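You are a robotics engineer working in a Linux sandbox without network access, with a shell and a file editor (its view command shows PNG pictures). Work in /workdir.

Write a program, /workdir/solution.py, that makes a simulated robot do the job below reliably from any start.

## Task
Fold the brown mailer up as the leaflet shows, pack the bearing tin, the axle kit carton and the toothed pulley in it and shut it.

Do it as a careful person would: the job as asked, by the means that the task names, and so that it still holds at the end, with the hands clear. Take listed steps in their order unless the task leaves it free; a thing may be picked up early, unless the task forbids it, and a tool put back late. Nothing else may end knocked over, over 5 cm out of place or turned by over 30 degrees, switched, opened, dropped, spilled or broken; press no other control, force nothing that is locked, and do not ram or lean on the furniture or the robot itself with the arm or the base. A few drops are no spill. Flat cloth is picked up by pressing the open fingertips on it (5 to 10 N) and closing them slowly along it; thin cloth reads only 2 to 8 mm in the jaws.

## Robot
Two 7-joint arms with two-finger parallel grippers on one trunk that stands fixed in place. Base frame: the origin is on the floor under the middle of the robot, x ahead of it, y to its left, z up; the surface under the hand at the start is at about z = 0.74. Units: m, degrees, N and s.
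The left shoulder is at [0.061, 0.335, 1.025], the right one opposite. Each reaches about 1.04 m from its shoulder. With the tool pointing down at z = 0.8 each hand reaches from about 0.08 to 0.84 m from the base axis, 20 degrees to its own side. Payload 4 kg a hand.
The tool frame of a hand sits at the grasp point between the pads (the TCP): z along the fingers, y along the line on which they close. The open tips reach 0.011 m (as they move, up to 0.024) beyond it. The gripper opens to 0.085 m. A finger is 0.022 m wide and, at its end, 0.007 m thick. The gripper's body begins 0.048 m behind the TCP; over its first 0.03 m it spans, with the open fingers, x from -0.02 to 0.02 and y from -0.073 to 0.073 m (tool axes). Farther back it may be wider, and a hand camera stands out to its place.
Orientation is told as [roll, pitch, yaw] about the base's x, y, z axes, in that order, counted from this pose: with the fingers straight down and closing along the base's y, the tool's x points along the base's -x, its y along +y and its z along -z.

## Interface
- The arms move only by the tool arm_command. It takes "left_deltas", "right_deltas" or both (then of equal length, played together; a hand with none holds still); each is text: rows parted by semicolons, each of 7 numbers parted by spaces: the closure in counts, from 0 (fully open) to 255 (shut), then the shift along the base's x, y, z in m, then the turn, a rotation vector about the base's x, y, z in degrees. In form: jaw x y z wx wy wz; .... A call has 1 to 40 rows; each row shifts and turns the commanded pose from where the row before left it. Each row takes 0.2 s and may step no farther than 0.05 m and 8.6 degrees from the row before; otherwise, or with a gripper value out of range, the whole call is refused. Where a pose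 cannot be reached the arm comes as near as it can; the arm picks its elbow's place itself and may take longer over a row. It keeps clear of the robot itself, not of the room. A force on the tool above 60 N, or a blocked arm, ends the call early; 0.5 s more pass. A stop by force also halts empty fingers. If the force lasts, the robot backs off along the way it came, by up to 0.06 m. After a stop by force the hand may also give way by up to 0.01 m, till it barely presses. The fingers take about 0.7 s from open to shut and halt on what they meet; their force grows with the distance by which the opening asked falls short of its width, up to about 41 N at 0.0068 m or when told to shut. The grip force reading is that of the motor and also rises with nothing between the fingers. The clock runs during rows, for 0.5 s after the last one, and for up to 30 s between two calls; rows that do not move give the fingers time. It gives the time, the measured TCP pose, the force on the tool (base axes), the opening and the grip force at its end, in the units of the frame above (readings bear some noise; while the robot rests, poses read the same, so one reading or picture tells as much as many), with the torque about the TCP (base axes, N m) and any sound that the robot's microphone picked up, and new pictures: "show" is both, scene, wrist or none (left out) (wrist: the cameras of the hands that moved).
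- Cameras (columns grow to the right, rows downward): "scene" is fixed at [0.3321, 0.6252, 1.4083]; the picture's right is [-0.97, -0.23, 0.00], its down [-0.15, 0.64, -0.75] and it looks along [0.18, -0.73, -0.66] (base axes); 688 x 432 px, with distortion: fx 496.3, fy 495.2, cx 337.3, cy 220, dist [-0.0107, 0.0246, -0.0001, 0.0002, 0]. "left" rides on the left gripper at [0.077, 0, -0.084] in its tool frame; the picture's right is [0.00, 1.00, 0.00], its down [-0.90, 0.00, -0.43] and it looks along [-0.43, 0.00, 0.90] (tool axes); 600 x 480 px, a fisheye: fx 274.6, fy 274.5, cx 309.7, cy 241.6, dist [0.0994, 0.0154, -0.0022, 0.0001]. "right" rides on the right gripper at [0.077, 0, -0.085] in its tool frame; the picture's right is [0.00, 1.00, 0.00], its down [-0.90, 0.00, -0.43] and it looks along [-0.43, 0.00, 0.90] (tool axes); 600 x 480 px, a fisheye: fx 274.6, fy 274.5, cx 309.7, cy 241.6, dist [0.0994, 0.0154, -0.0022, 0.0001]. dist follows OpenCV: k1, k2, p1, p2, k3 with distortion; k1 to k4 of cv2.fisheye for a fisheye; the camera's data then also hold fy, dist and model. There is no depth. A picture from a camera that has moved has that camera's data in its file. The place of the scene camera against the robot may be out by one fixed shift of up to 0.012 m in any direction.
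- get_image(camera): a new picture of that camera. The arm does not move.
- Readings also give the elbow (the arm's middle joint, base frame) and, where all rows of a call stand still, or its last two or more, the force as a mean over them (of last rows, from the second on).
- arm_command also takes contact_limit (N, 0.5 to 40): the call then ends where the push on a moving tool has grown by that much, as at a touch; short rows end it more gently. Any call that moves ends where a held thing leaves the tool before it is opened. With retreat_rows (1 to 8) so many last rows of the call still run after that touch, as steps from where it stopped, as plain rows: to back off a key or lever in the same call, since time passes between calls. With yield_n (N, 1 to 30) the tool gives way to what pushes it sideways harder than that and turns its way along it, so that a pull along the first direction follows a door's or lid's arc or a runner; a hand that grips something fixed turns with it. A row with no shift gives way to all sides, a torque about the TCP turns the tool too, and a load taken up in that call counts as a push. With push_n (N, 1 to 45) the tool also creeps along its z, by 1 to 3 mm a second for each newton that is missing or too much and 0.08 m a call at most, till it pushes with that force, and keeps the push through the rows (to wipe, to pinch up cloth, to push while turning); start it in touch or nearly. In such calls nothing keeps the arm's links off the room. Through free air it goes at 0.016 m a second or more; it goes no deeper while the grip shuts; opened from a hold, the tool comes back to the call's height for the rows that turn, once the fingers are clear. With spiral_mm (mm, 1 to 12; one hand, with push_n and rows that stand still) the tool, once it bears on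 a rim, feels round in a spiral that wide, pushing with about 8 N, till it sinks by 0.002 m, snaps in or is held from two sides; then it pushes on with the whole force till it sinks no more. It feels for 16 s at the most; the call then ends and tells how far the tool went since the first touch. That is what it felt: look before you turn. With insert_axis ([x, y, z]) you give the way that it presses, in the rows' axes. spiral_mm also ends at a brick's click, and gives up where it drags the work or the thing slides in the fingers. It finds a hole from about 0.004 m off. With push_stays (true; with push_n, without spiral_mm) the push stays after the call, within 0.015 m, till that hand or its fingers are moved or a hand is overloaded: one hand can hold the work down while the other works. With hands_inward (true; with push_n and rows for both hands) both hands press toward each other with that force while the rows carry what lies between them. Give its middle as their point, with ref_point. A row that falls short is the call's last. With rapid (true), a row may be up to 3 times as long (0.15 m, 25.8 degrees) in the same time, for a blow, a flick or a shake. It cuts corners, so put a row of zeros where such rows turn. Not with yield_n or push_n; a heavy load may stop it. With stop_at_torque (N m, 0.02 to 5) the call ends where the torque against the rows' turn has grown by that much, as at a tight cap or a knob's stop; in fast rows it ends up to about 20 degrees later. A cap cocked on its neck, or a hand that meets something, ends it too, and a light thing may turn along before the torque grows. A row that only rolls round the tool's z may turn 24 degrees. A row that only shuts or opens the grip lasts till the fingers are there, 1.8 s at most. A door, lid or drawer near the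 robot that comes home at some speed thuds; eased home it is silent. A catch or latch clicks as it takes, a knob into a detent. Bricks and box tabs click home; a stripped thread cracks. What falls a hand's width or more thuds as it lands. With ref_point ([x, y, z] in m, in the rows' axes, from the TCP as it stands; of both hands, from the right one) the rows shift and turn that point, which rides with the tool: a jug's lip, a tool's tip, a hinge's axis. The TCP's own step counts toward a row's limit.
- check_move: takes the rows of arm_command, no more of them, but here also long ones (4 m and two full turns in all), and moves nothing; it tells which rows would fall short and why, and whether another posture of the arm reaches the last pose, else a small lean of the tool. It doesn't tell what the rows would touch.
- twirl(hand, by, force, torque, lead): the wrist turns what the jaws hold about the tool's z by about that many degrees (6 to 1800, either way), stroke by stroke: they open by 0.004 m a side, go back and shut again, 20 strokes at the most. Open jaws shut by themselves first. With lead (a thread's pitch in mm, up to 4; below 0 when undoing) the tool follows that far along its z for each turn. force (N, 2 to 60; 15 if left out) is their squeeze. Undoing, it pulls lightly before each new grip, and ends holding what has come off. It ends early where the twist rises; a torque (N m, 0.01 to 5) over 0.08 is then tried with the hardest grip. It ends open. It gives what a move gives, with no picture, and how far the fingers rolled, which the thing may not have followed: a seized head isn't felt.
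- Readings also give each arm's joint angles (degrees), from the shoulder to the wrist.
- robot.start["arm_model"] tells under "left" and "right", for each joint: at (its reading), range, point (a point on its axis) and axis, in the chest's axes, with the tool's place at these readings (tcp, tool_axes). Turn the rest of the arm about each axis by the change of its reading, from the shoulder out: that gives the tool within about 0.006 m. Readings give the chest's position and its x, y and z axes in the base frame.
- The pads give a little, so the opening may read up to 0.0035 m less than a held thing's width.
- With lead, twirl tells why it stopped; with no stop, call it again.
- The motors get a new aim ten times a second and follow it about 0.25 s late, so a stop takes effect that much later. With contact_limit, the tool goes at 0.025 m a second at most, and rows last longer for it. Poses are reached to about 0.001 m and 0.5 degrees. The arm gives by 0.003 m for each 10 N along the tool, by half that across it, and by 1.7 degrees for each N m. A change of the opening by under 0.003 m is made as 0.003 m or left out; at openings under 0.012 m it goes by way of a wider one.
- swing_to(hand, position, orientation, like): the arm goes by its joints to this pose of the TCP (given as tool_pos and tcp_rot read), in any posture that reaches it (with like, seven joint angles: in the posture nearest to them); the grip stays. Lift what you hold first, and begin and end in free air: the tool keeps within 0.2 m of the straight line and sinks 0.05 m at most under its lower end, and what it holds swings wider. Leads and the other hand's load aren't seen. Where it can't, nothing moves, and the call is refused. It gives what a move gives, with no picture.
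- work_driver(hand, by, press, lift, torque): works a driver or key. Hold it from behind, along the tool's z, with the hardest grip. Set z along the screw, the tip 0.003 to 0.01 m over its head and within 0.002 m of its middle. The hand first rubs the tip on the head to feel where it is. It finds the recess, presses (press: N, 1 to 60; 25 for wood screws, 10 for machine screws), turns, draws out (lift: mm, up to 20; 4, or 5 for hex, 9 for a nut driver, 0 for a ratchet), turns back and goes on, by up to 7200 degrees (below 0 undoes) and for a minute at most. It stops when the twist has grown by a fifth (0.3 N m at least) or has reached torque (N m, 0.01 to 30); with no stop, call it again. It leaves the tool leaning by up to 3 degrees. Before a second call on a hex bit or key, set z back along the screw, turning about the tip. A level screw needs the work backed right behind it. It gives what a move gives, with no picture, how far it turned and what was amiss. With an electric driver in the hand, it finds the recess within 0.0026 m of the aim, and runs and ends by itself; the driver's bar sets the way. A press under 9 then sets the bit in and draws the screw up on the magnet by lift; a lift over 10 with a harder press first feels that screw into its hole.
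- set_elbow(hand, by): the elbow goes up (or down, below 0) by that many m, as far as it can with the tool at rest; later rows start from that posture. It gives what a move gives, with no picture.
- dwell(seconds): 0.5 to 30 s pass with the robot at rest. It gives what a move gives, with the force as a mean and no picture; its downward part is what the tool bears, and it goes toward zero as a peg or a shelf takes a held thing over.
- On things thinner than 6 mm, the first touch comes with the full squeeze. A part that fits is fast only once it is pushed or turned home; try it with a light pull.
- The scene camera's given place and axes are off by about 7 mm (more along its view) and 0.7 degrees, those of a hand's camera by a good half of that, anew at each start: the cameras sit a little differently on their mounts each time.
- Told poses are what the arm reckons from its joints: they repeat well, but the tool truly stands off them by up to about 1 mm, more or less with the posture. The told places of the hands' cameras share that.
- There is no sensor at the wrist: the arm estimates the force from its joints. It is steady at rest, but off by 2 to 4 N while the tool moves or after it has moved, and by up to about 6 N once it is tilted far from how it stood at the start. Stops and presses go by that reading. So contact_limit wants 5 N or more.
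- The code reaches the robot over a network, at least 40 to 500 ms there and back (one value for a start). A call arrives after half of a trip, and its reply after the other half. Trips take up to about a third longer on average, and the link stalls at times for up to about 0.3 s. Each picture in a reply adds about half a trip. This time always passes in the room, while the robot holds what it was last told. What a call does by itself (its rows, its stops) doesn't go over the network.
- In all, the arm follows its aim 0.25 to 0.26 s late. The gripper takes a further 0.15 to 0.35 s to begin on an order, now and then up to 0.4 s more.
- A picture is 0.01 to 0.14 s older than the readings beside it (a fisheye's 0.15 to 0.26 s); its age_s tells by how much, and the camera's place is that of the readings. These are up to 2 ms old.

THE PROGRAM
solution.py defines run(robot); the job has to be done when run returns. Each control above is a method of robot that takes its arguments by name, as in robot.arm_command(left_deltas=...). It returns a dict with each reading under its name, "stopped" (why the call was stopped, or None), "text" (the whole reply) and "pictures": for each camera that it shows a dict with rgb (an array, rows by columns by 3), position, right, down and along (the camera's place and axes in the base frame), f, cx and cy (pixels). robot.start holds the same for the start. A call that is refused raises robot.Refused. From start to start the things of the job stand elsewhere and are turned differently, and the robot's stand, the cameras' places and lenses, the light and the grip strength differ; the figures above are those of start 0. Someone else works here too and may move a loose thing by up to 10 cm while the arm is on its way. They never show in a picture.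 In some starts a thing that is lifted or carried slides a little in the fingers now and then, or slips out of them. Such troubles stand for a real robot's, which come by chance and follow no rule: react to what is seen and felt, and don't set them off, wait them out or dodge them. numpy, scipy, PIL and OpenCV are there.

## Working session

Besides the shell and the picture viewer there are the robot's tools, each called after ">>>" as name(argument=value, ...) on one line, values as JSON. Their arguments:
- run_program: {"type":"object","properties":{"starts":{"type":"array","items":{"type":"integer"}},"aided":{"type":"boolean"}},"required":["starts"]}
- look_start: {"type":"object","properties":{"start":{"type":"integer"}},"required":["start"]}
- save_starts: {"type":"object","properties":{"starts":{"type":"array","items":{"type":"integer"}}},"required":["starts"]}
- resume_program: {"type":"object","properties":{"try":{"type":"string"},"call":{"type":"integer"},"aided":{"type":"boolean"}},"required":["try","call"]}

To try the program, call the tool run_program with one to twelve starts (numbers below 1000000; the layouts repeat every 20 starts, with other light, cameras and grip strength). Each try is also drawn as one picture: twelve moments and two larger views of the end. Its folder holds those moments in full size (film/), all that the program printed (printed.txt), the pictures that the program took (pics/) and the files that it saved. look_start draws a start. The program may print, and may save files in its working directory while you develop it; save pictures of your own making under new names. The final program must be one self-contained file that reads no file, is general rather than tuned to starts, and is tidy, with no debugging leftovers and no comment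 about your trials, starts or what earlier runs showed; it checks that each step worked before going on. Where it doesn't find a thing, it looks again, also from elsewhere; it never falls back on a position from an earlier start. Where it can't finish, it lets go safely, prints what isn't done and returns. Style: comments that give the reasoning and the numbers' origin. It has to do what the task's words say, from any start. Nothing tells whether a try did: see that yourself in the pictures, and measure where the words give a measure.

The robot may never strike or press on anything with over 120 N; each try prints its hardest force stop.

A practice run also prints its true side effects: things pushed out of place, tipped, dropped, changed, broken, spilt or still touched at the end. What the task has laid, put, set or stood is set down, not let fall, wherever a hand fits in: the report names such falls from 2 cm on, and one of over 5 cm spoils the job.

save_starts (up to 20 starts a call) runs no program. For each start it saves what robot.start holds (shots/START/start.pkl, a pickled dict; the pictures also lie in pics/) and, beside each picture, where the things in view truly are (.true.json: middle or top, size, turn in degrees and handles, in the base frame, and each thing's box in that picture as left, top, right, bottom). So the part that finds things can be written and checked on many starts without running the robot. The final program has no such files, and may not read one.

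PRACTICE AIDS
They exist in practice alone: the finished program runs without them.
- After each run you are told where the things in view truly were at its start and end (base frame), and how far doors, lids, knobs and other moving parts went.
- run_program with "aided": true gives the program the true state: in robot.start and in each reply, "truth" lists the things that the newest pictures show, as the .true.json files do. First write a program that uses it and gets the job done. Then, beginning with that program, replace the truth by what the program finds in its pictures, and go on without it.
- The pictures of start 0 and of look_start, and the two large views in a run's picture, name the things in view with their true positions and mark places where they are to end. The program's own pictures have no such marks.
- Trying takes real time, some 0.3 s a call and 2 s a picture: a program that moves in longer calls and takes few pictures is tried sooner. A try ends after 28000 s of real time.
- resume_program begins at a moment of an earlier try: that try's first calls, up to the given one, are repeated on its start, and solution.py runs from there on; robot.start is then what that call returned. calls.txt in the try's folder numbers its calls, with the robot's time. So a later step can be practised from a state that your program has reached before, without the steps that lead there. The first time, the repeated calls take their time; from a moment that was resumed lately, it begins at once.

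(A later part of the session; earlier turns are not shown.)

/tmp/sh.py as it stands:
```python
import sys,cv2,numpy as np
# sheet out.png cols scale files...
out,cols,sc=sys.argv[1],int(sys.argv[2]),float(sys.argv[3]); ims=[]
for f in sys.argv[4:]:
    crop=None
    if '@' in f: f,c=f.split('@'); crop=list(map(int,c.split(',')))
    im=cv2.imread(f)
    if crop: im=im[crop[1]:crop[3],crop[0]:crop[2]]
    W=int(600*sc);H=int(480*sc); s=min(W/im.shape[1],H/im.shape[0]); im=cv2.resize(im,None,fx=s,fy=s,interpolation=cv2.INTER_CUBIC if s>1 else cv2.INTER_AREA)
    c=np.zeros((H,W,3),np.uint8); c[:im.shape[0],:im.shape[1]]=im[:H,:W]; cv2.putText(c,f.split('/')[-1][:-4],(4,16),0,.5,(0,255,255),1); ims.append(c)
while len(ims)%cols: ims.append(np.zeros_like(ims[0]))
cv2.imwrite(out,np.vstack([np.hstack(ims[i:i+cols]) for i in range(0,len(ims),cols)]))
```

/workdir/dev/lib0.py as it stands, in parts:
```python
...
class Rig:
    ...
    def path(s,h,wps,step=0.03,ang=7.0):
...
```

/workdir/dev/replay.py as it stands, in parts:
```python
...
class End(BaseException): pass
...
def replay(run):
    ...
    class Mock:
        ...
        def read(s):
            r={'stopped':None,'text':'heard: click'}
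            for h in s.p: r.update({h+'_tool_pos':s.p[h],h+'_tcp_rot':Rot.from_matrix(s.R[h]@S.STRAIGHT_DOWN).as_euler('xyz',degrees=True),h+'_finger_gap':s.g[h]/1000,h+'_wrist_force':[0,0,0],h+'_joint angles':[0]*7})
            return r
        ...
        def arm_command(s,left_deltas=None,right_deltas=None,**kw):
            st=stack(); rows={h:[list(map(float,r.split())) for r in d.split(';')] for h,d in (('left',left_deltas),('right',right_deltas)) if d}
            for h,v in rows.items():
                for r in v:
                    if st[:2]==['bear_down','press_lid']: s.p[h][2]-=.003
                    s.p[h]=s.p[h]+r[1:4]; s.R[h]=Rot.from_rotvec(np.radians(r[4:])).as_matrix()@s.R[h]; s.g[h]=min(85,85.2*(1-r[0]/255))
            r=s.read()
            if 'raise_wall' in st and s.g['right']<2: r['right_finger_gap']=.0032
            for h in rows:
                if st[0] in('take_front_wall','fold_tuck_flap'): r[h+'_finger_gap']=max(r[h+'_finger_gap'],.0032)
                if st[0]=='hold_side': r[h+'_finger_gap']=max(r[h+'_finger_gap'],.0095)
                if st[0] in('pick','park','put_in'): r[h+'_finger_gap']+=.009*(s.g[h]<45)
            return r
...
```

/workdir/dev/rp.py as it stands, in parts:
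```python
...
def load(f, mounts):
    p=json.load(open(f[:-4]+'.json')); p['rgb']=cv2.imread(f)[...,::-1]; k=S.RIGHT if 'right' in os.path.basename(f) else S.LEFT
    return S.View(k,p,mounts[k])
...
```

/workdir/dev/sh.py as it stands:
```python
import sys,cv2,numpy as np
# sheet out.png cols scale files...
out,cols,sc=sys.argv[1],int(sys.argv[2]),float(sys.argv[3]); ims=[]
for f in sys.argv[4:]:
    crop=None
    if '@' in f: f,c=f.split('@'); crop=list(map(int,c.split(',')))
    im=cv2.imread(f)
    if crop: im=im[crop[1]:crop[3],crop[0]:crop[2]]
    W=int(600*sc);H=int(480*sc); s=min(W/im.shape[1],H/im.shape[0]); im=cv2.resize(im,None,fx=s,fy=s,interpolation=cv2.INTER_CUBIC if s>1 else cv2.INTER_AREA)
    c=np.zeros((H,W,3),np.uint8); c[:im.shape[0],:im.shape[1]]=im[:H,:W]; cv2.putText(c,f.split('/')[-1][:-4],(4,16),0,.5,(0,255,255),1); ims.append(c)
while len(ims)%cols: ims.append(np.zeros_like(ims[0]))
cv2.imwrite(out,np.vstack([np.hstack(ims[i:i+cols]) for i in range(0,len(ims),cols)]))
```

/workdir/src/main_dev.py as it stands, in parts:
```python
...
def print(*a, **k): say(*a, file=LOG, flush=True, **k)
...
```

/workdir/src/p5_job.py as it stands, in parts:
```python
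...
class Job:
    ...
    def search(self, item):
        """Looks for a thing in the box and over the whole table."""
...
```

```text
start 111: the program ran to its end; ended at 877 s after 347 calls; force stops 0; side effects: none; picture: runs/056_start111/film.png
truly, at the start (base frame, m): brown mailer middle [0.405, -0.031, 0.741], turned -112.0 degrees; bearing tin middle [0.331, 0.245, 0.748], turned -93.0 degrees; brown mailer inside top [0.409, -0.032, 0.743], turned -112.0 degrees; axle kit carton middle [0.298, -0.382, 0.748], turned -22.0 degrees; toothed pulley middle [0.4, -0.372, 0.748], turned -92.0 degrees; brown mailer front wall middle [0.321, 0.003, 0.741], turned to 0.0 degrees (shut 90.0, open 0.0); brown mailer left front ear middle [0.362, 0.105, 0.741], turned to -0.0 degrees (shut 90.0, open 0.0); brown mailer left outer wall middle [0.45, 0.084, 0.741], turned to -0.0 degrees (shut 90.0, open 0.0); brown mailer left wall top middle [0.464, 0.119, 0.741], turned to 0.0 degrees (shut 90.0, open 0.0); brown mailer back wall middle [0.49, -0.064, 0.741], turned to -0.0 degrees (shut 90.0, open 0.0); brown mailer left back ear middle [0.529, 0.039, 0.741], turned to 0.0 degrees (shut 90.0, open 0.0); brown mailer left inner wall middle [0.478, 0.154, 0.741], turned to 0.0 degrees (shut 90.0, open 0.0); brown mailer right front ear middle [0.281, -0.1, 0.741], turned to -0.0 degrees (shut 90.0, open 0.0); brown mailer right outer wall middle [0.36, -0.145, 0.741], turned to -0.0 degrees (shut 90.0, open 0.0); brown mailer right back ear middle [0.448, -0.166, 0.741], turned to 0.0 degrees (shut 90.0, open 0.0); brown mailer right wall top middle [0.346, -0.18, 0.741], turned to 0.0 degrees (shut 90.0, open 0.0)
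truly, at the end (base frame, m): brown mailer right wall top middle [0.471, -0.081, 0.811], turned to 90.1 degrees (shut 90.0, open 0.0); brown mailer left wall top middle [0.473, 0.089, 0.811], turned to 90.3 degrees (shut 90.0, open 0.0); brown mailer right outer wall middle [0.471, -0.085, 0.776], turned to 89.6 degrees (shut 90.0, open 0.0); brown mailer left outer wall middle [0.473, 0.092, 0.776], turned to 89.6 degrees (shut 90.0, open 0.0); brown mailer right lid wing middle [0.473, -0.072, 0.783], turned to 91.9 degrees (shut 90.0, open 0.0); brown mailer right inner wall middle [0.471, -0.078, 0.777], turned to 89.3 degrees (shut 90.0, open 0.0); brown mailer left lid wing middle [0.475, 0.081, 0.783], turned to 89.3 degrees (shut 90.0, open 0.0); brown mailer left inner wall middle [0.473, 0.085, 0.777], turned to 89.1 degrees (shut 90.0, open 0.0); brown mailer lid middle [0.473, 0.004, 0.808], turned to 91.5 degrees (shut 90.0, open 0.0); brown mailer front wall middle [0.415, 0.004, 0.776], turned to 89.4 degrees (shut 90.0, open 0.0); brown mailer back wall middle [0.528, 0.003, 0.776], turned to 90.9 degrees (shut 90.0, open 0.0); mailer leaflet middle [0.827, -0.075, 0.873], turned -91.0 degrees
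truly, parts that move: brown mailer front wall turns from 90 (shut) to 0 (open) degrees: 0 at the start, -0.1 to 144.6 on the way, 89.4 at the end; brown mailer left front ear turns from 90 (shut) to 0 (open) degrees: -0 at the start, -18.3 to 166.3 on the way, 90 at the end; brown mailer left outer wall turns from 90 (shut) to 0 (open) degrees: -0 at the start, -3.5 to 90.4 on the way, 89.6 at the end; brown mailer left wall top turns from 90 (shut) to 0 (open) degrees: 0 at the start, -0.3 to 98.9 on the way, 90.3 at the end; brown mailer back wall turns from 90 (shut) to 0 (open) degrees: -0 at the start, -0 to 144.7 on the way, 90.9 at the end; brown mailer left back ear turns from 90 (shut) to 0 (open) degrees: 0 at the start, -19.4 to 163.7 on the way, 90.1 at the end; brown mailer left inner wall turns from 90 (shut) to 0 (open) degrees: 0 at the start, 0 to 108.4 on the way, 89.1 at the end; brown mailer right front ear turns from 90 (shut) to 0 (open) degrees: -0 at the start, -26 to 163.6 on the way, 89.5 at the end
The mailer is folded, packed and shut.

start 112: the program ran to its end; ended at 886 s after 349 calls; force stops 0; side effects: none; picture: runs/056_start112/film.png
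truly, at the start (base frame, m): brown mailer middle [0.492, 0.151, 0.741], turned -32.0 degrees; bearing tin middle [0.356, 0.379, 0.748], turned -64.0 degrees; brown mailer inside top [0.494, 0.154, 0.743], turned -32.0 degrees; axle kit carton middle [0.39, -0.207, 0.748], turned -81.0 degrees; toothed pulley middle [0.482, -0.23, 0.748], turned -102.0 degrees; brown mailer right front ear middle [0.538, 0.016, 0.741], turned to -0.0 degrees (shut 90.0, open 0.0); brown mailer left back ear middle [0.446, 0.285, 0.741], turned to 0.0 degrees (shut 90.0, open 0.0); brown mailer back wall middle [0.54, 0.228, 0.741], turned to -0.0 degrees (shut 90.0, open 0.0); brown mailer left outer wall middle [0.388, 0.216, 0.741], turned to -0.0 degrees (shut 90.0, open 0.0); brown mailer left lid wing middle [0.5, 0.358, 0.741], turned to 0.0 degrees (shut 90.0, open 0.0); brown mailer lid middle [0.587, 0.304, 0.741], turned to -0.0 degrees (shut 90.0, open 0.0); brown mailer left wall top middle [0.356, 0.236, 0.741], turned to 0.0 degrees (shut 90.0, open 0.0); brown mailer front wall middle [0.444, 0.074, 0.741], turned to 0.0 degrees (shut 90.0, open 0.0); brown mailer right inner wall middle [0.66, 0.046, 0.741], turned to 0.0 degrees (shut 90.0, open 0.0); brown mailer left inner wall middle [0.324, 0.256, 0.741], turned to 0.0 degrees (shut 90.0, open 0.0); brown mailer right wall top middle [0.629, 0.066, 0.741], turned to 0.0 degrees (shut 90.0, open 0.0)
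truly, at the end (base frame, m): brown mailer right wall top middle [0.465, -0.085, 0.811], turned to 89.5 degrees (shut 90.0, open 0.0); brown mailer left wall top middle [0.469, 0.086, 0.81], turned to 90.6 degrees (shut 90.0, open 0.0); brown mailer right outer wall middle [0.465, -0.088, 0.776], turned to 89.6 degrees (shut 90.0, open 0.0); brown mailer left outer wall middle [0.469, 0.089, 0.776], turned to 89.6 degrees (shut 90.0, open 0.0); brown mailer right front ear middle [0.434, -0.084, 0.775], turned to 89.5 degrees (shut 90.0, open 0.0); brown mailer right lid wing middle [0.467, -0.076, 0.783], turned to 91.5 degrees (shut 90.0, open 0.0); brown mailer right inner wall middle [0.465, -0.081, 0.777], turned to 90.0 degrees (shut 90.0, open 0.0); brown mailer left inner wall middle [0.469, 0.082, 0.776], turned to 88.8 degrees (shut 90.0, open 0.0); brown mailer left lid wing middle [0.47, 0.076, 0.783], turned to 92.7 degrees (shut 90.0, open 0.0); brown mailer lid middle [0.467, 0.0, 0.808], turned to 91.4 degrees (shut 90.0, open 0.0); brown mailer tuck flap middle [0.413, 0.001, 0.775], turned to 88.2 degrees (shut 90.0, open 0.0); brown mailer front wall middle [0.41, 0.001, 0.776], turned to 89.4 degrees (shut 90.0, open 0.0); brown mailer back wall middle [0.523, -0.001, 0.776], turned to 91.0 degrees (shut 90.0, open 0.0); mailer leaflet middle [0.854, 0.03, 0.873], turned -100.0 degrees
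truly, parts that move: brown mailer right front ear turns from 90 (shut) to 0 (open) degrees: -0 at the start, -25.6 to 163.4 on the way, 89.5 at the end; brown mailer left back ear turns from 90 (shut) to 0 (open) degrees: 0 at the start, -20.6 to 163.2 on the way, 90 at the end; brown mailer back wall turns from 90 (shut) to 0 (open) degrees: -0 at the start, -0.1 to 145.2 on the way, 91 at the end; brown mailer left outer wall turns from 90 (shut) to 0 (open) degrees: -0 at the start, -2.6 to 90.4 on the way, 89.6 at the end; brown mailer left lid wing turns from 90 (shut) to 0 (open) degrees: 0 at the start, 0 to 156.1 on the way, 92.7 at the end; brown mailer lid turns from 90 (shut) to 0 (open) degrees: -0 at the start, -0.9 to 91.4 on the way, 91.4 at the end; brown mailer left wall top turns from 90 (shut) to 0 (open) degrees: 0 at the start, -0.4 to 98.9 on the way, 90.6 at the end; brown mailer front wall turns from 90 (shut) to 0 (open) degrees: 0 at the start, 0 to 144.7 on the way, 89.4 at the end
The mailer is folded, packed and shut.

start 113: the program ran to its end; ended at 932 s after 342 calls; force stops 0; side effects: none; picture: runs/056_start113/film.png
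truly, at the start (base frame, m): brown mailer middle [0.516, -0.08, 0.741], turned -69.0 degrees; bearing tin middle [0.513, 0.253, 0.748], turned -98.0 degrees; brown mailer inside top [0.52, -0.079, 0.743], turned -69.0 degrees; axle kit carton middle [0.455, -0.354, 0.748], turned 129.0 degrees; toothed pulley middle [0.565, -0.364, 0.748], turned -86.0 degrees; brown mailer left inner wall middle [0.447, 0.105, 0.741], turned to 0.0 degrees (shut 90.0, open 0.0); brown mailer left wall top middle [0.46, 0.071, 0.741], turned to 0.0 degrees (shut 90.0, open 0.0); brown mailer left outer wall middle [0.473, 0.035, 0.741], turned to -0.0 degrees (shut 90.0, open 0.0); brown mailer left back ear middle [0.562, 0.055, 0.741], turned to 0.0 degrees (shut 90.0, open 0.0); brown mailer left front ear middle [0.394, -0.009, 0.741], turned to -0.0 degrees (shut 90.0, open 0.0); brown mailer right inner wall middle [0.586, -0.265, 0.741], turned to 0.0 degrees (shut 90.0, open 0.0); brown mailer right front ear middle [0.471, -0.215, 0.741], turned to -0.0 degrees (shut 90.0, open 0.0); brown mailer right wall top middle [0.573, -0.231, 0.741], turned to 0.0 degrees (shut 90.0, open 0.0); brown mailer left lid wing middle [0.649, 0.079, 0.741], turned to 0.0 degrees (shut 90.0, open 0.0); brown mailer back wall middle [0.602, -0.048, 0.741], turned to -0.0 degrees (shut 90.0, open 0.0); brown mailer front wall middle [0.432, -0.112, 0.741], turned to 0.0 degrees (shut 90.0, open 0.0)
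truly, at the end (base frame, m): brown mailer right wall top middle [0.47, -0.093, 0.811], turned to 90.1 degrees (shut 90.0, open 0.0); brown mailer left wall top middle [0.47, 0.078, 0.81], turned to 90.4 degrees (shut 90.0, open 0.0); brown mailer right outer wall middle [0.47, -0.096, 0.776], turned to 89.6 degrees (shut 90.0, open 0.0); brown mailer left outer wall middle [0.47, 0.081, 0.776], turned to 89.6 degrees (shut 90.0, open 0.0); brown mailer right inner wall middle [0.47, -0.089, 0.777], turned to 89.3 degrees (shut 90.0, open 0.0); brown mailer right lid wing middle [0.471, -0.084, 0.783], turned to 91.9 degrees (shut 90.0, open 0.0); brown mailer left inner wall middle [0.47, 0.074, 0.777], turned to 89.0 degrees (shut 90.0, open 0.0); brown mailer left lid wing middle [0.472, 0.068, 0.783], turned to 92.6 degrees (shut 90.0, open 0.0); brown mailer lid middle [0.47, -0.008, 0.808], turned to 91.5 degrees (shut 90.0, open 0.0); brown mailer tuck flap middle [0.416, -0.008, 0.775], turned to 88.1 degrees (shut 90.0, open 0.0); brown mailer front wall middle [0.413, -0.008, 0.776], turned to 89.4 degrees (shut 90.0, open 0.0); brown mailer back wall middle [0.526, -0.008, 0.776], turned to 90.9 degrees (shut 90.0, open 0.0)
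truly, parts that move: brown mailer left inner wall turns from 90 (shut) to 0 (open) degrees: 0 at the start, 0 to 108.1 on the way, 89 at the end; brown mailer left wall top turns from 90 (shut) to 0 (open) degrees: 0 at the start, -0.3 to 99 on the way, 90.4 at the end; brown mailer left outer wall turns from 90 (shut) to 0 (open) degrees: -0 at the start, -1.4 to 90.4 on the way, 89.6 at the end; brown mailer left back ear turns from 90 (shut) to 0 (open) degrees: 0 at the start, -19.7 to 163.8 on the way, 90 at the end; brown mailer left front ear turns from 90 (shut) to 0 (open) degrees: -0 at the start, -18.3 to 167.1 on the way, 90 at the end; brown mailer right inner wall turns from 90 (shut) to 0 (open) degrees: 0 at the start, 0 to 111.4 on the way, 89.3 at the end; brown mailer right front ear turns from 90 (shut) to 0 (open) degrees: -0 at the start, -25.7 to 163.3 on the way, 89.5 at the end; brown mailer right wall top turns from 90 (shut) to 0 (open) degrees: 0 at the start, -0.3 to 91.9 on the way, 90.1 at the end
The mailer is folded, packed and shut.

start 114: the program ran to its end; ended at 885 s after 351 calls; force stops 0; side effects: none; picture: runs/056_start114/film.png
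truly, at the start (base frame, m): brown mailer middle [0.426, 0.103, 0.741], turned -153.0 degrees; bearing tin middle [0.352, 0.383, 0.748], turned -80.0 degrees; brown mailer inside top [0.428, 0.1, 0.743], turned -153.0 degrees; axle kit carton middle [0.305, -0.26, 0.748], turned -63.0 degrees; toothed pulley middle [0.42, -0.258, 0.748], turned -111.0 degrees; brown mailer left front ear middle [0.484, 0.233, 0.741], turned to -0.0 degrees (shut 90.0, open 0.0); brown mailer front wall middle [0.385, 0.184, 0.741], turned to 0.0 degrees (shut 90.0, open 0.0); brown mailer left outer wall middle [0.536, 0.159, 0.741], turned to -0.0 degrees (shut 90.0, open 0.0); brown mailer left wall top middle [0.569, 0.176, 0.741], turned to 0.0 degrees (shut 90.0, open 0.0); brown mailer left inner wall middle [0.603, 0.193, 0.741], turned to 0.0 degrees (shut 90.0, open 0.0); brown mailer tuck flap middle [0.546, -0.134, 0.741], turned to -0.0 degrees (shut 90.0, open 0.0); brown mailer right lid wing middle [0.416, -0.104, 0.741], turned to 0.0 degrees (shut 90.0, open 0.0); brown mailer lid middle [0.507, -0.058, 0.741], turned to -0.0 degrees (shut 90.0, open 0.0); brown mailer left back ear middle [0.565, 0.073, 0.741], turned to 0.0 degrees (shut 90.0, open 0.0); brown mailer right front ear middle [0.287, 0.134, 0.741], turned to -0.0 degrees (shut 90.0, open 0.0); brown mailer back wall middle [0.467, 0.022, 0.741], turned to -0.0 degrees (shut 90.0, open 0.0)
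truly, at the end (base frame, m): brown mailer right wall top middle [0.465, -0.083, 0.81], turned to 90.5 degrees (shut 90.0, open 0.0); brown mailer left wall top middle [0.474, 0.087, 0.81], turned to 90.5 degrees (shut 90.0, open 0.0); brown mailer right outer wall middle [0.465, -0.086, 0.776], turned to 89.6 degrees (shut 90.0, open 0.0); brown mailer left outer wall middle [0.474, 0.091, 0.776], turned to 89.6 degrees (shut 90.0, open 0.0); brown mailer right inner wall middle [0.465, -0.079, 0.776], turned to 88.9 degrees (shut 90.0, open 0.0); brown mailer right lid wing middle [0.467, -0.074, 0.783], turned to 92.2 degrees (shut 90.0, open 0.0); brown mailer left lid wing middle [0.475, 0.078, 0.783], turned to 92.3 degrees (shut 90.0, open 0.0); brown mailer left inner wall middle [0.473, 0.084, 0.776], turned to 88.9 degrees (shut 90.0, open 0.0); brown mailer lid middle [0.47, 0.002, 0.808], turned to 91.4 degrees (shut 90.0, open 0.0); brown mailer front wall middle [0.412, 0.005, 0.776], turned to 89.4 degrees (shut 90.0, open 0.0); brown mailer back wall middle [0.525, 0.0, 0.776], turned to 91.0 degrees (shut 90.0, open 0.0); mailer leaflet middle [0.837, 0.004, 0.873], turned -83.0 degrees
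truly, parts that move: brown mailer left front ear turns from 90 (shut) to 0 (open) degrees: -0 at the start, -18.1 to 164.9 on the way, 89.9 at the end; brown mailer front wall turns from 90 (shut) to 0 (open) degrees: 0 at the start, 0 to 144.5 on the way, 89.4 at the end; brown mailer left outer wall turns from 90 (shut) to 0 (open) degrees: -0 at the start, -2.7 to 90.4 on the way, 89.6 at the end; brown mailer left wall top turns from 90 (shut) to 0 (open) degrees: 0 at the start, -0.3 to 98.8 on the way, 90.5 at the end; brown mailer left inner wall turns from 90 (shut) to 0 (open) degrees: 0 at the start, 0 to 109.2 on the way, 88.9 at the end; brown mailer tuck flap turns from 90 (shut) to 0 (open) degrees: -0 at the start, -0.8 to 122 on the way, 88.2 at the end; brown mailer right lid wing turns from 90 (shut) to 0 (open) degrees: 0 at the start, 0 to 155.7 on the way, 92.2 at the end; brown mailer lid turns from 90 (shut) to 0 (open) degrees: -0 at the start, -1.1 to 91.5 on the way, 91.4 at the end
The mailer is folded, packed and shut.

start 115: the program ran to its end; ended at 956 s after 356 calls; force stops 0; side effects: none; picture: runs/056_start115/film.png
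truly, at the start (base frame, m): brown mailer middle [0.364, 0.019, 0.741], turned -122.0 degrees; bearing tin middle [0.35, 0.292, 0.748], turned -97.0 degrees; brown mailer inside top [0.368, 0.017, 0.743], turned -122.0 degrees; axle kit carton middle [0.298, -0.279, 0.748], turned 173.0 degrees; toothed pulley middle [0.428, -0.317, 0.748], turned -102.0 degrees; brown mailer right lid wing middle [0.462, -0.164, 0.741], turned to 0.0 degrees (shut 90.0, open 0.0); brown mailer left outer wall middle [0.43, 0.123, 0.741], turned to -0.0 degrees (shut 90.0, open 0.0); brown mailer left back ear middle [0.499, 0.064, 0.741], turned to 0.0 degrees (shut 90.0, open 0.0); brown mailer tuck flap middle [0.589, -0.123, 0.741], turned to -0.0 degrees (shut 90.0, open 0.0); brown mailer left wall top middle [0.451, 0.155, 0.741], turned to 0.0 degrees (shut 90.0, open 0.0); brown mailer right back ear middle [0.381, -0.122, 0.741], turned to 0.0 degrees (shut 90.0, open 0.0); brown mailer lid middle [0.517, -0.077, 0.741], turned to -0.0 degrees (shut 90.0, open 0.0); brown mailer left inner wall middle [0.471, 0.187, 0.741], turned to 0.0 degrees (shut 90.0, open 0.0); brown mailer back wall middle [0.441, -0.03, 0.741], turned to -0.0 degrees (shut 90.0, open 0.0); brown mailer left front ear middle [0.348, 0.16, 0.741], turned to -0.0 degrees (shut 90.0, open 0.0); brown mailer left lid wing middle [0.572, 0.009, 0.741], turned to 0.0 degrees (shut 90.0, open 0.0)
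truly, at the end (base frame, m): brown mailer right wall top middle [0.472, -0.089, 0.811], turned to 89.7 degrees (shut 90.0, open 0.0); brown mailer left wall top middle [0.475, 0.082, 0.81], turned to 90.6 degrees (shut 90.0, open 0.0); brown mailer right outer wall middle [0.472, -0.092, 0.776], turned to 89.6 degrees (shut 90.0, open 0.0); brown mailer left outer wall middle [0.475, 0.085, 0.776], turned to 89.6 degrees (shut 90.0, open 0.0); brown mailer right inner wall middle [0.472, -0.085, 0.777], turned to 89.7 degrees (shut 90.0, open 0.0); brown mailer right lid wing middle [0.474, -0.079, 0.783], turned to 93.9 degrees (shut 90.0, open 0.0); brown mailer left inner wall middle [0.475, 0.078, 0.776], turned to 88.8 degrees (shut 90.0, open 0.0); brown mailer left lid wing middle [0.476, 0.072, 0.783], turned to 93.3 degrees (shut 90.0, open 0.0); brown mailer lid middle [0.474, -0.003, 0.808], turned to 91.5 degrees (shut 90.0, open 0.0); brown mailer front wall middle [0.417, -0.003, 0.776], turned to 89.4 degrees (shut 90.0, open 0.0); brown mailer back wall middle [0.529, -0.004, 0.776], turned to 90.9 degrees (shut 90.0, open 0.0); mailer leaflet middle [0.854, -0.078, 0.873], turned -96.0 degrees
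truly, parts that move: brown mailer right lid wing turns from 90 (shut) to 0 (open) degrees: 0 at the start, 0 to 158.2 on the way, 93.9 at the end; brown mailer left outer wall turns from 90 (shut) to 0 (open) degrees: -0 at the start, -1 to 90.4 on the way, 89.6 at the end; brown mailer left back ear turns from 90 (shut) to 0 (open) degrees: 0 at the start, -20.7 to 164.9 on the way, 90.1 at the end; brown mailer tuck flap turns from 90 (shut) to 0 (open) degrees: -0 at the start, -0 to 119.1 on the way, 88.1 at the end; brown mailer left wall top turns from 90 (shut) to 0 (open) degrees: 0 at the start, -0.4 to 99 on the way, 90.6 at the end; brown mailer right back ear turns from 90 (shut) to 0 (open) degrees: 0 at the start, -24.7 to 156.3 on the way, 89.5 at the end; brown mailer lid turns from 90 (shut) to 0 (open) degrees: -0 at the start, -1 to 91.5 on the way, 91.5 at the end; brown mailer left inner wall turns from 90 (shut) to 0 (open) degrees: 0 at the start, 0 to 110.2 on the way, 88.8 at the end
The mailer is folded, packed and shut.

start 116: the program ran to its end; ended at 874 s after 353 calls; force stops 0; side effects: none; picture: runs/056_start116/film.png
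truly, at the start (base frame, m): brown mailer middle [0.49, 0.0, 0.741], turned -126.0 degrees; bearing tin middle [0.486, 0.337, 0.748], turned -76.0 degrees; brown mailer inside top [0.493, -0.003, 0.743], turned -126.0 degrees; axle kit carton middle [0.487, -0.284, 0.748], turned 93.0 degrees; toothed pulley middle [0.567, -0.293, 0.748], turned -72.0 degrees; brown mailer right back ear middle [0.497, -0.142, 0.741], turned to 0.0 degrees (shut 90.0, open 0.0); brown mailer right lid wing middle [0.574, -0.19, 0.741], turned to 0.0 degrees (shut 90.0, open 0.0); brown mailer right inner wall middle [0.373, -0.16, 0.741], turned to 0.0 degrees (shut 90.0, open 0.0); brown mailer right wall top middle [0.395, -0.13, 0.741], turned to 0.0 degrees (shut 90.0, open 0.0); brown mailer right outer wall middle [0.417, -0.099, 0.741], turned to -0.0 degrees (shut 90.0, open 0.0); brown mailer left front ear middle [0.483, 0.142, 0.741], turned to -0.0 degrees (shut 90.0, open 0.0); brown mailer lid middle [0.635, -0.107, 0.741], turned to -0.0 degrees (shut 90.0, open 0.0); brown mailer back wall middle [0.563, -0.054, 0.741], turned to -0.0 degrees (shut 90.0, open 0.0); brown mailer front wall middle [0.417, 0.053, 0.741], turned to 0.0 degrees (shut 90.0, open 0.0); brown mailer tuck flap middle [0.704, -0.158, 0.741], turned to -0.0 degrees (shut 90.0, open 0.0); brown mailer left outer wall middle [0.563, 0.099, 0.741], turned to -0.0 degrees (shut 90.0, open 0.0)
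truly, at the end (base frame, m): brown mailer left wall top middle [0.478, 0.078, 0.811], turned to 90.2 degrees (shut 90.0, open 0.0); brown mailer right wall top middle [0.475, -0.092, 0.811], turned to 90.1 degrees (shut 90.0, open 0.0); brown mailer right outer wall middle [0.475, -0.096, 0.776], turned to 89.6 degrees (shut 90.0, open 0.0); brown mailer left outer wall middle [0.478, 0.082, 0.776], turned to 89.6 degrees (shut 90.0, open 0.0); brown mailer right lid wing middle [0.477, -0.083, 0.783], turned to 91.5 degrees (shut 90.0, open 0.0); brown mailer right inner wall middle [0.476, -0.088, 0.777], turned to 89.3 degrees (shut 90.0, open 0.0); brown mailer left inner wall middle [0.478, 0.074, 0.777], turned to 89.2 degrees (shut 90.0, open 0.0); brown mailer left lid wing middle [0.48, 0.069, 0.783], turned to 93.0 degrees (shut 90.0, open 0.0); brown mailer lid middle [0.477, -0.007, 0.808], turned to 91.5 degrees (shut 90.0, open 0.0); brown mailer front wall middle [0.42, -0.006, 0.776], turned to 89.4 degrees (shut 90.0, open 0.0); brown mailer back wall middle [0.533, -0.008, 0.776], turned to 90.9 degrees (shut 90.0, open 0.0)
truly, parts that move: brown mailer right back ear turns from 90 (shut) to 0 (open) degrees: 0 at the start, -25.4 to 157.9 on the way, 89.5 at the end; brown mailer right lid wing turns from 90 (shut) to 0 (open) degrees: 0 at the start, 0 to 154.5 on the way, 91.5 at the end; brown mailer right inner wall turns from 90 (shut) to 0 (open) degrees: 0 at the start, 0 to 112.2 on the way, 89.3 at the end; brown mailer right wall top turns from 90 (shut) to 0 (open) degrees: 0 at the start, -0.3 to 92.2 on the way, 90.1 at the end; brown mailer right outer wall turns from 90 (shut) to 0 (open) degrees: -0 at the start, -0 to 90.3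 on the way, 89.6 at the end; brown mailer left front ear turns from 90 (shut) to 0 (open) degrees: -0 at the start, -19.1 to 167.1 on the way, 89.9 at the end; brown mailer lid turns from 90 (shut) to 0 (open) degrees: -0 at the start, -1.1 to 91.5 on the way, 91.5 at the end; brown mailer back wall turns from 90 (shut) to 0 (open) degrees: -0 at the start, -0 to 144.8 on the way, 90.9 at the end
The mailer is folded, packed and shut.

start 117: the program ran to its end; ended at 984 s after 379 calls; force stops 0; side effects: none; picture: runs/056_start117/film.png
truly, at the start (base frame, m): brown mailer middle [0.409, 0.014, 0.741], turned -75.0 degrees; bearing tin middle [0.366, 0.307, 0.748], turned -100.0 degrees; brown mailer inside top [0.413, 0.015, 0.743], turned -75.0 degrees; axle kit carton middle [0.308, -0.274, 0.748], turned -119.0 degrees; toothed pulley middle [0.432, -0.321, 0.748], turned -67.0 degrees; brown mailer left lid wing middle [0.556, 0.16, 0.741], turned to 0.0 degrees (shut 90.0, open 0.0); brown mailer left back ear middle [0.467, 0.144, 0.741], turned to 0.0 degrees (shut 90.0, open 0.0); brown mailer lid middle [0.584, 0.061, 0.741], turned to -0.0 degrees (shut 90.0, open 0.0); brown mailer back wall middle [0.497, 0.038, 0.741], turned to -0.0 degrees (shut 90.0, open 0.0); brown mailer left outer wall middle [0.377, 0.133, 0.741], turned to -0.0 degrees (shut 90.0, open 0.0); brown mailer tuck flap middle [0.666, 0.084, 0.741], turned to -0.0 degrees (shut 90.0, open 0.0); brown mailer left wall top middle [0.367, 0.169, 0.741], turned to 0.0 degrees (shut 90.0, open 0.0); brown mailer left inner wall middle [0.357, 0.205, 0.741], turned to 0.0 degrees (shut 90.0, open 0.0); brown mailer right inner wall middle [0.461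, -0.177, 0.741], turned to 0.0 degrees (shut 90.0, open 0.0); brown mailer right lid wing middle [0.61, -0.038, 0.741], turned to 0.0 degrees (shut 90.0, open 0.0); brown mailer right wall top middle [0.452, -0.141, 0.741], turned to 0.0 degrees (shut 90.0, open 0.0)
truly, at the end (base frame, m): brown mailer right wall top middle [0.468, -0.088, 0.811], turned to 90.0 degrees (shut 90.0, open 0.0); brown mailer left wall top middle [0.474, 0.082, 0.81], turned to 90.8 degrees (shut 90.0, open 0.0); brown mailer right outer wall middle [0.467, -0.092, 0.776], turned to 89.6 degrees (shut 90.0, open 0.0); brown mailer right lid wing middle [0.47, -0.08, 0.783], turned to 91.2 degrees (shut 90.0, open 0.0); brown mailer right inner wall middle [0.468, -0.085, 0.777], turned to 89.4 degrees (shut 90.0, open 0.0); brown mailer left outer wall middle [0.474, 0.085, 0.776], turned to 89.6 degrees (shut 90.0, open 0.0); brown mailer left lid wing middle [0.475, 0.073, 0.783], turned to 92.2 degrees (shut 90.0, open 0.0); brown mailer left inner wall middle [0.474, 0.078, 0.776], turned to 88.6 degrees (shut 90.0, open 0.0); brown mailer lid middle [0.471, -0.003, 0.808], turned to 91.5 degrees (shut 90.0, open 0.0); brown mailer front wall middle [0.414, -0.001, 0.776], turned to 89.4 degrees (shut 90.0, open 0.0); brown mailer back wall middle [0.527, -0.005, 0.776], turned to 90.9 degrees (shut 90.0, open 0.0); mailer leaflet middle [0.821, 0.019, 0.873], turned -97.0 degrees
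truly, parts that move: brown mailer left lid wing turns from 90 (shut) to 0 (open) degrees: 0 at the start, 0 to 155.3 on the way, 92.2 at the end; brown mailer left back ear turns from 90 (shut) to 0 (open) degrees: 0 at the start, -19.4 to 163.4 on the way, 90 at the end; brown mailer lid turns from 90 (shut) to 0 (open) degrees: -0 at the start, -1.7 to 91.5 on the way, 91.5 at the end; brown mailer back wall turns from 90 (shut) to 0 (open) degrees: -0 at the start, -0.1 to 144.7 on the way, 90.9 at the end; brown mailer left outer wall turns from 90 (shut) to 0 (open) degrees: -0 at the start, -4.1 to 90.4 on the way, 89.6 at the end; brown mailer tuck flap turns from 90 (shut) to 0 (open) degrees: -0 at the start, -0 to 121.7 on the way, 88.1 at the end; brown mailer left wall top turns from 90 (shut) to 0 (open) degrees: 0 at the start, -0.4 to 99 on the way, 90.8 at the end; brown mailer left inner wall turns from 90 (shut) to 0 (open) degrees: 0 at the start, 0 to 108.3 on the way, 88.6 at the end
The mailer is folded, packed and shut.

start 118: the program ran to its end; ended at 899 s after 363 calls; force stops 0; side effects: none; picture: runs/056_start118/film.png
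truly, at the start (base frame, m): brown mailer middle [0.45, -0.016, 0.741], turned -107.0 degrees; bearing tin middle [0.411, 0.3, 0.748], turned -92.0 degrees; brown mailer inside top [0.454, -0.017, 0.743], turned -107.0 degrees; axle kit carton middle [0.397, -0.324, 0.748], turned -109.0 degrees; toothed pulley middle [0.54, -0.289, 0.748], turned -73.0 degrees; brown mailer left outer wall middle [0.486, 0.102, 0.741], turned to -0.0 degrees (shut 90.0, open 0.0); brown mailer left front ear middle [0.396, 0.115, 0.741], turned to -0.0 degrees (shut 90.0, open 0.0); brown mailer left wall top middle [0.496, 0.138, 0.741], turned to 0.0 degrees (shut 90.0, open 0.0); brown mailer left inner wall middle [0.507, 0.174, 0.741], turned to 0.0 degrees (shut 90.0, open 0.0); brown mailer front wall middle [0.363, 0.01, 0.741], turned to 0.0 degrees (shut 90.0, open 0.0); brown mailer right inner wall middle [0.393, -0.206, 0.741], turned to 0.0 degrees (shut 90.0, open 0.0); brown mailer left back ear middle [0.568, 0.064, 0.741], turned to 0.0 degrees (shut 90.0, open 0.0); brown mailer right wall top middle [0.404, -0.17, 0.741], turned to 0.0 degrees (shut 90.0, open 0.0); brown mailer back wall middle [0.538, -0.042, 0.741], turned to -0.0 degrees (shut 90.0, open 0.0); brown mailer right back ear middle [0.505, -0.147, 0.741], turned to 0.0 degrees (shut 90.0, open 0.0); brown mailer right outer wall middle [0.415, -0.134, 0.741], turned to -0.0 degrees (shut 90.0, open 0.0)
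truly, at the end (base frame, m): brown mailer left wall top middle [0.478, 0.077, 0.811], turned to 90.3 degrees (shut 90.0, open 0.0); brown mailer right wall top middle [0.475, -0.094, 0.811], turned to 90.0 degrees (shut 90.0, open 0.0); brown mailer left outer wall middle [0.478, 0.08, 0.776], turned to 89.6 degrees (shut 90.0, open 0.0); brown mailer right outer wall middle [0.475, -0.097, 0.776], turned to 89.6 degrees (shut 90.0, open 0.0); brown mailer right lid wing middle [0.477, -0.086, 0.783], turned to 89.4 degrees (shut 90.0, open 0.0); brown mailer left inner wall middle [0.478, 0.073, 0.777], turned to 89.1 degrees (shut 90.0, open 0.0); brown mailer left lid wing middle [0.48, 0.067, 0.783], turned to 92.9 degrees (shut 90.0, open 0.0); brown mailer right inner wall middle [0.475, -0.09, 0.777], turned to 89.4 degrees (shut 90.0, open 0.0); brown mailer lid middle [0.477, -0.009, 0.808], turned to 91.5 degrees (shut 90.0, open 0.0); brown mailer front wall middle [0.42, -0.008, 0.776], turned to 89.4 degrees (shut 90.0, open 0.0); brown mailer back wall middle [0.533, -0.009, 0.776], turned to 90.9 degrees (shut 90.0, open 0.0)
truly, parts that move: brown mailer left outer wall turns from 90 (shut) to 0 (open) degrees: -0 at the start, -1 to 90.5 on the way, 89.6 at the end; brown mailer left front ear turns from 90 (shut) to 0 (open) degrees: -0 at the start, -18.4 to 166.9 on the way, 90 at the end; brown mailer left wall top turns from 90 (shut) to 0 (open) degrees: 0 at the start, -0.4 to 98.9 on the way, 90.3 at the end; brown mailer left inner wall turns from 90 (shut) to 0 (open) degrees: 0 at the start, 0 to 107 on the way, 89.1 at the end; brown mailer front wall turns from 90 (shut) to 0 (open) degrees: 0 at the start, 0 to 90 on the way, 89.4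 at the end; brown mailer right inner wall turns from 90 (shut) to 0 (open) degrees: 0 at the start, 0 to 111.1 on the way, 89.4 at the end; brown mailer left back ear turns from 90 (shut) to 0 (open) degrees: 0 at the start, -19.8 to 163.7 on the way, 90 at the end; brown mailer right wall top turns from 90 (shut) to 0 (open) degrees: 0 at the start, -0.3 to 92 on the way, 90 at the end
The mailer is folded, packed and shut.

start 119: the program ran to its end; ended at 964 s after 353 calls; force stops 0; side effects: none; picture: runs/056_start119/film.png
truly, at the start (base frame, m): brown mailer middle [0.47, -0.15, 0.741], turned 42.0 degrees; bearing tin middle [0.448, 0.204, 0.748], turned -69.0 degrees; brown mailer inside top [0.467, -0.147, 0.743], turned 42.0 degrees; axle kit carton middle [0.411, -0.405, 0.748], turned -150.0 degrees; toothed pulley middle [0.521, -0.416, 0.748], turned -103.0 degrees; brown mailer right back ear middle [0.493, -0.009, 0.741], turned to 0.0 degrees (shut 90.0, open 0.0); brown mailer right wall top middle [0.59, -0.043, 0.741], turned to 0.0 degrees (shut 90.0, open 0.0); brown mailer right outer wall middle [0.562, -0.068, 0.741], turned to -0.0 degrees (shut 90.0, open 0.0); brown mailer right inner wall middle [0.618, -0.018, 0.741], turned to 0.0 degrees (shut 90.0, open 0.0); brown mailer left front ear middle [0.447, -0.29, 0.741], turned to -0.0 degrees (shut 90.0, open 0.0); brown mailer right lid wing middle [0.427, 0.053, 0.741], turned to 0.0 degrees (shut 90.0, open 0.0); brown mailer back wall middle [0.409, -0.081, 0.741], turned to -0.0 degrees (shut 90.0, open 0.0); brown mailer right front ear middle [0.612, -0.143, 0.741], turned to -0.0 degrees (shut 90.0, open 0.0); brown mailer left inner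 wall middle [0.322, -0.281, 0.741], turned to 0.0 degrees (shut 90.0, open 0.0); brown mailer left wall top middle [0.35, -0.256, 0.741], turned to 0.0 degrees (shut 90.0, open 0.0); brown mailer front wall middle [0.53, -0.217, 0.741], turned to 0.0 degrees (shut 90.0, open 0.0)
truly, at the end (base frame, m): brown mailer right wall top middle [0.474, -0.09, 0.811], turned to 89.8 degrees (shut 90.0, open 0.0); brown mailer left wall top middle [0.47, 0.08, 0.811], turned to 90.3 degrees (shut 90.0, open 0.0); brown mailer right outer wall middle [0.474, -0.094, 0.776], turned to 89.6 degrees (shut 90.0, open 0.0); brown mailer left outer wall middle [0.47, 0.083, 0.776], turned to 89.6 degrees (shut 90.0, open 0.0); brown mailer right lid wing middle [0.475, -0.082, 0.783], turned to 90.1 degrees (shut 90.0, open 0.0); brown mailer right inner wall middle [0.473, -0.087, 0.777], turned to 89.6 degrees (shut 90.0, open 0.0); brown mailer left inner wall middle [0.47, 0.076, 0.777], turned to 89.1 degrees (shut 90.0, open 0.0); brown mailer left lid wing middle [0.471, 0.071, 0.783], turned to 92.8 degrees (shut 90.0, open 0.0); brown mailer lid middle [0.472, -0.005, 0.808], turned to 91.4 degrees (shut 90.0, open 0.0); brown mailer front wall middle [0.415, -0.006, 0.776], turned to 89.4 degrees (shut 90.0, open 0.0); brown mailer back wall middle [0.527, -0.004, 0.776], turned to 91.0 degrees (shut 90.0, open 0.0)
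truly, parts that move: brown mailer right back ear turns from 90 (shut) to 0 (open) degrees: 0 at the start, -25.1 to 158.8 on the way, 89.5 at the end; brown mailer right wall top turns from 90 (shut) to 0 (open) degrees: 0 at the start, -0.3 to 91.9 on the way, 89.8 at the end; brown mailer right outer wall turns from 90 (shut) to 0 (open) degrees: -0 at the start, -0 to 90.3 on the way, 89.6 at the end; brown mailer right inner wall turns from 90 (shut) to 0 (open) degrees: 0 at the start, 0 to 110.8 on the way, 89.6 at the end; brown mailer left front ear turns from 90 (shut) to 0 (open) degrees: -0 at the start, -19.1 to 167 on the way, 89.9 at the end; brown mailer right lid wing turns from 90 (shut) to 0 (open) degrees: 0 at the start, 0 to 153.8 on the way, 90.1 at the end; brown mailer back wall turns from 90 (shut) to 0 (open) degrees: -0 at the start, -0 to 144.7 on the way, 91 at the end; brown mailer right front ear turns from 90 (shut) to 0 (open) degrees: -0 at the start, -25.7 to 162.1 on the way, 89.5 at the end
The mailer is folded, packed and shut.
```

```bash
cd /workdir; cat > dev/ends.py <<'EOF'
import glob,json,cv2,numpy as np,os,sys
ims=[]
for run in sys.argv[1:]:
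    fs=[f for f in sorted(glob.glob(run+'/pics/*.png')) if 'scene' not in f]
    top=[f for f in fs[30:] for p in [json.load(open(f[:-4]+'.json'))] if abs(p['position'][1])<0.06 and p['along'][2]<-0.9]
    a=cv2.imread(top[-1])[170:410,260:460].copy(); cv2.putText(a,run.split('start')[1],(5,22),0,.7,(0,0,255),2)
    ims.append(np.hstack([a,cv2.imread(fs[-2])[10:250,210:410]]))
while len(ims)%4: ims.append(ims[0]*0)
cv2.imwrite('/tmp/a.png',np.vstack([np.hstack(ims[i:i+4]) for i in range(0,len(ims),4)]))
EOF
python dev/ends.py runs/056_*; OMP_NUM_THREADS=1 timeout 570 python dev/replay.py runs/056_*
```

```text
runs/056_start108 55 (replay ended)
runs/056_start109 57 (replay ended)
runs/056_start110 55 (replay ended)
runs/056_start111 55 (replay ended)
runs/056_start112 55 (replay ended)
runs/056_start113 55 (replay ended)
runs/056_start114 56 (replay ended)
runs/056_start115 55 (replay ended)
runs/056_start116 55 (replay ended)
runs/056_start117 55 (replay ended)
runs/056_start118 55 (replay ended)
runs/056_start119 57 (replay ended)
```

View /tmp/a.png

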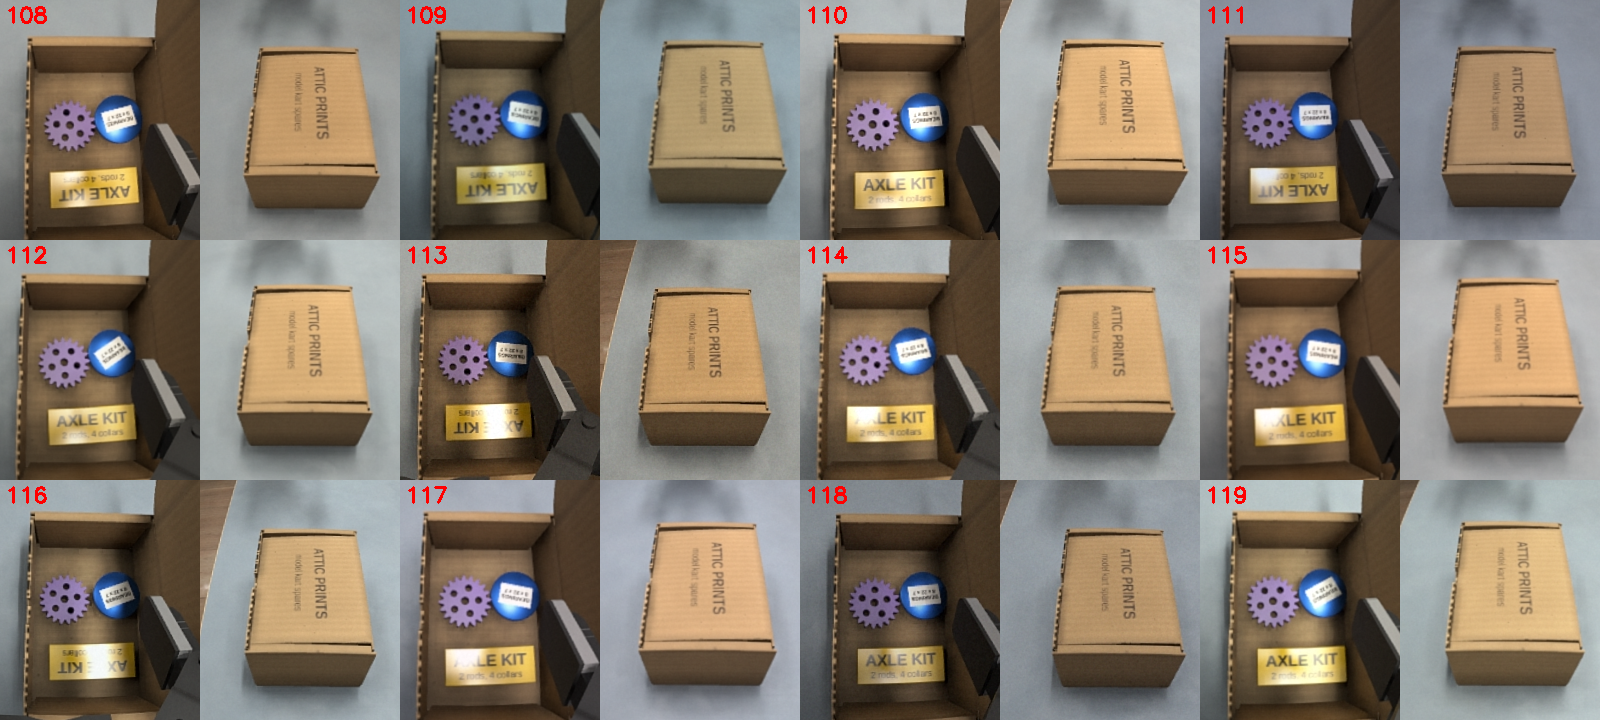

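```bash
cd /workdir; sed -i "s/                if st\[0\]=='hold_side'/                if st[0]=='pin_rim' and s.p[h][2]<.83: r[h+'_tool_pos']=s.p[h]+[0,0,.006]\n&/" dev/replay.py; for r in runs/056_*; do echo ${r#runs/056_} max $(grep -oE '[0-9.]+%' $r/replay.txt | sort -n | tail -1) $(grep -E 'fold_wing<run.*LW' $r/replay.txt | grep -oE '[RL]LW=-?[0-9]+') $(grep -E 'fold_ear<' $r/replay.txt | grep -oE '[RL][BF]E=-?[0-9]+') $(grep -E 'true_back' $r/replay.txt | grep -oE 'BW=-?[0-9]+') '|' $(grep -A1 jump $r/replay.txt | awk '/jump/{printf "%s ",$2;next} /--/{next} {printf "%s; ",$2}'); done; for n in 109 114 119; do diff <(awk '{print $2}' runs/056_start110/replay.txt) <(awk '{print $2}' runs/056_start$n/replay.txt) | grep '>' | tr '\n' ' '; echo; done
```

```text
start108 max 21.5% RLW=89 LLW=91 RBE=93 RFE=95 LBE=95 LFE=93 BW=85 | 1) put_in<pack; 1) look_inside<pack; 8) get_ready<fold_tuck_flap; 1) get_ready<shut;
start109 max 21.5% RLW=92 LLW=84 RBE=92 RFE=95 LBE=94 LFE=95 BW=85 | 1) get_ready<shut;
start110 max 20.2% RLW=90 LLW=92 RBE=94 RFE=95 LBE=94 LFE=95 BW=85 | 1) put_in<pack; 1) look_inside<pack; 4) get_ready<fold_tuck_flap; 1) get_ready<shut;
start111 max 21.4% RLW=89 LLW=90 RBE=95 RFE=95 LBE=95 LFE=95 BW=86 | 1) get_ready<shut;
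start112 max 21.8% RLW=88 LLW=95 RBE=95 RFE=95 LBE=94 LFE=95 BW=86 | 1) get_ready<shut;
start113 max 20.6% RLW=92 LLW=93 RBE=94 RFE=95 LBE=97 LFE=95 BW=85 | 1) get_ready<shut;
start114 max 20.5% RLW=90 LLW=91 RBE=95 RFE=95 LBE=96 LFE=95 BW=85 | 1) get_ready<shut;
start115 max 22.5% RLW=93 LLW=91 RBE=93 RFE=95 LBE=95 LFE=95 BW=86 | 1) get_ready<shut;
start116 max 21.4% RLW=91 LLW=87 RBE=92 RFE=95 LBE=98 LFE=95 BW=85 | 1) get_ready<shut;
start117 max 21.4% RLW=93 LLW=88 RBE=93 RFE=95 LBE=94 LFE=95 BW=85 | 1) put_in<pack; 1) look_inside<pack; 4) get_ready<fold_tuck_flap; 1) get_ready<shut;
start118 max 20.9% RLW=87 LLW=92 RBE=93 RFE=95 LBE=93 LFE=95 BW=86 | 1) get_ready<shut;
start119 max 21.9% RLW=89 LLW=89 RBE=93 RFE=95 LBE=95 LFE=95 BW=86 | 1) get_ready<shut;
> square_up<run > square_up<run 
> take_front_wall<roll_side 
> square_up<run > square_up<run 
```

```bash
cd /workdir; for n in 108 110 117; do grep -B3 -A8 -m1 jump runs/056_start$n/replay.txt | cut -c1-60 | head -10; echo; head -n -3 runs/056_start$n/replay.txt | grep -oE '[0-9.]+%' | sort -n | tail -3 | tr '\n' ' '; echo; done; python - <<'EOF'
import glob,json,re,os,subprocess
fs=[]
for n in (108,110,117):
    run='runs/056_start%d'%n; T=open(run+'/replay.txt').read()
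    a=int(re.findall(r'(\d+) get_ready<pack',T)[-1]); b=int(re.search(r'(\d+) get_ready<fold_tuck',T).group(1))
    g=[f for f in sorted(glob.glob(run+'/pics/*right.png')) if a<=int(os.path.basename(f)[:3])<b]; print(n,[os.path.basename(f)[:3] for f in g]); fs+=(g+[g[-1]]*8)[:8]
subprocess.run(['python','dev/sh.py','/tmp/a.png','8','0.36',*fs])
EOF
```

```text
284 put_in<pack 1.3% (440 1 -90)
291 look_inside<pack 0.0% (440 1 -90)
296 get_ready<pack 0.0% (440 1 -90)
   (jump 1)
308 put_in<pack 0.0% (441 1 -90)
   (jump 1)
312 look_inside<pack 0.0% (440 1 -90)
   (jump 8)
340 get_ready<fold_tuck_flap 0.0% (440 1 -90) lid=1 TF=1
343 hold_side<fold_tuck_flap 0.0% (441 1 -90)

1.3% 1.3% 2.9% 
290 put_in<pack 0.4% (474 -1 -90)
296 look_inside<pack 0.0% (474 -1 -90)
301 get_ready<pack 0.0% (474 -1 -90)
   (jump 1)
314 put_in<pack 0.0% (474 -1 -90)
   (jump 1)
318 look_inside<pack 0.0% (474 -1 -90)
   (jump 4)
338 get_ready<fold_tuck_flap 0.0% (474 -1 -90) lid=1 TF=-1
341 hold_side<fold_tuck_flap 0.0% (474 -1 -91)

0.4% 0.6% 0.8% 
301 put_in<pack 0.4% (473 -2 -91)
307 look_inside<pack 0.0% (474 -2 -91)
312 get_ready<pack 0.0% (474 -2 -91)
   (jump 1)
329 put_in<pack 0.0% (473 -2 -91)
   (jump 1)
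333 look_inside<pack 0.0% (474 -2 -91)
   (jump 4)
353 get_ready<fold_tuck_flap 0.0% (474 -2 -91) lid=1 TF=3
356 hold_side<fold_tuck_flap 0.0% (474 -1 -92)

0.6% 0.6% 1.0% 
108 ['296', '299', '307', '310', '312', '315', '319', '323', '334', '338']
110 ['301', '305', '313', '316', '318', '321', '333', '336']
117 ['312', '316', '318', '320', '328', '331', '333', '336', '348', '351']
```

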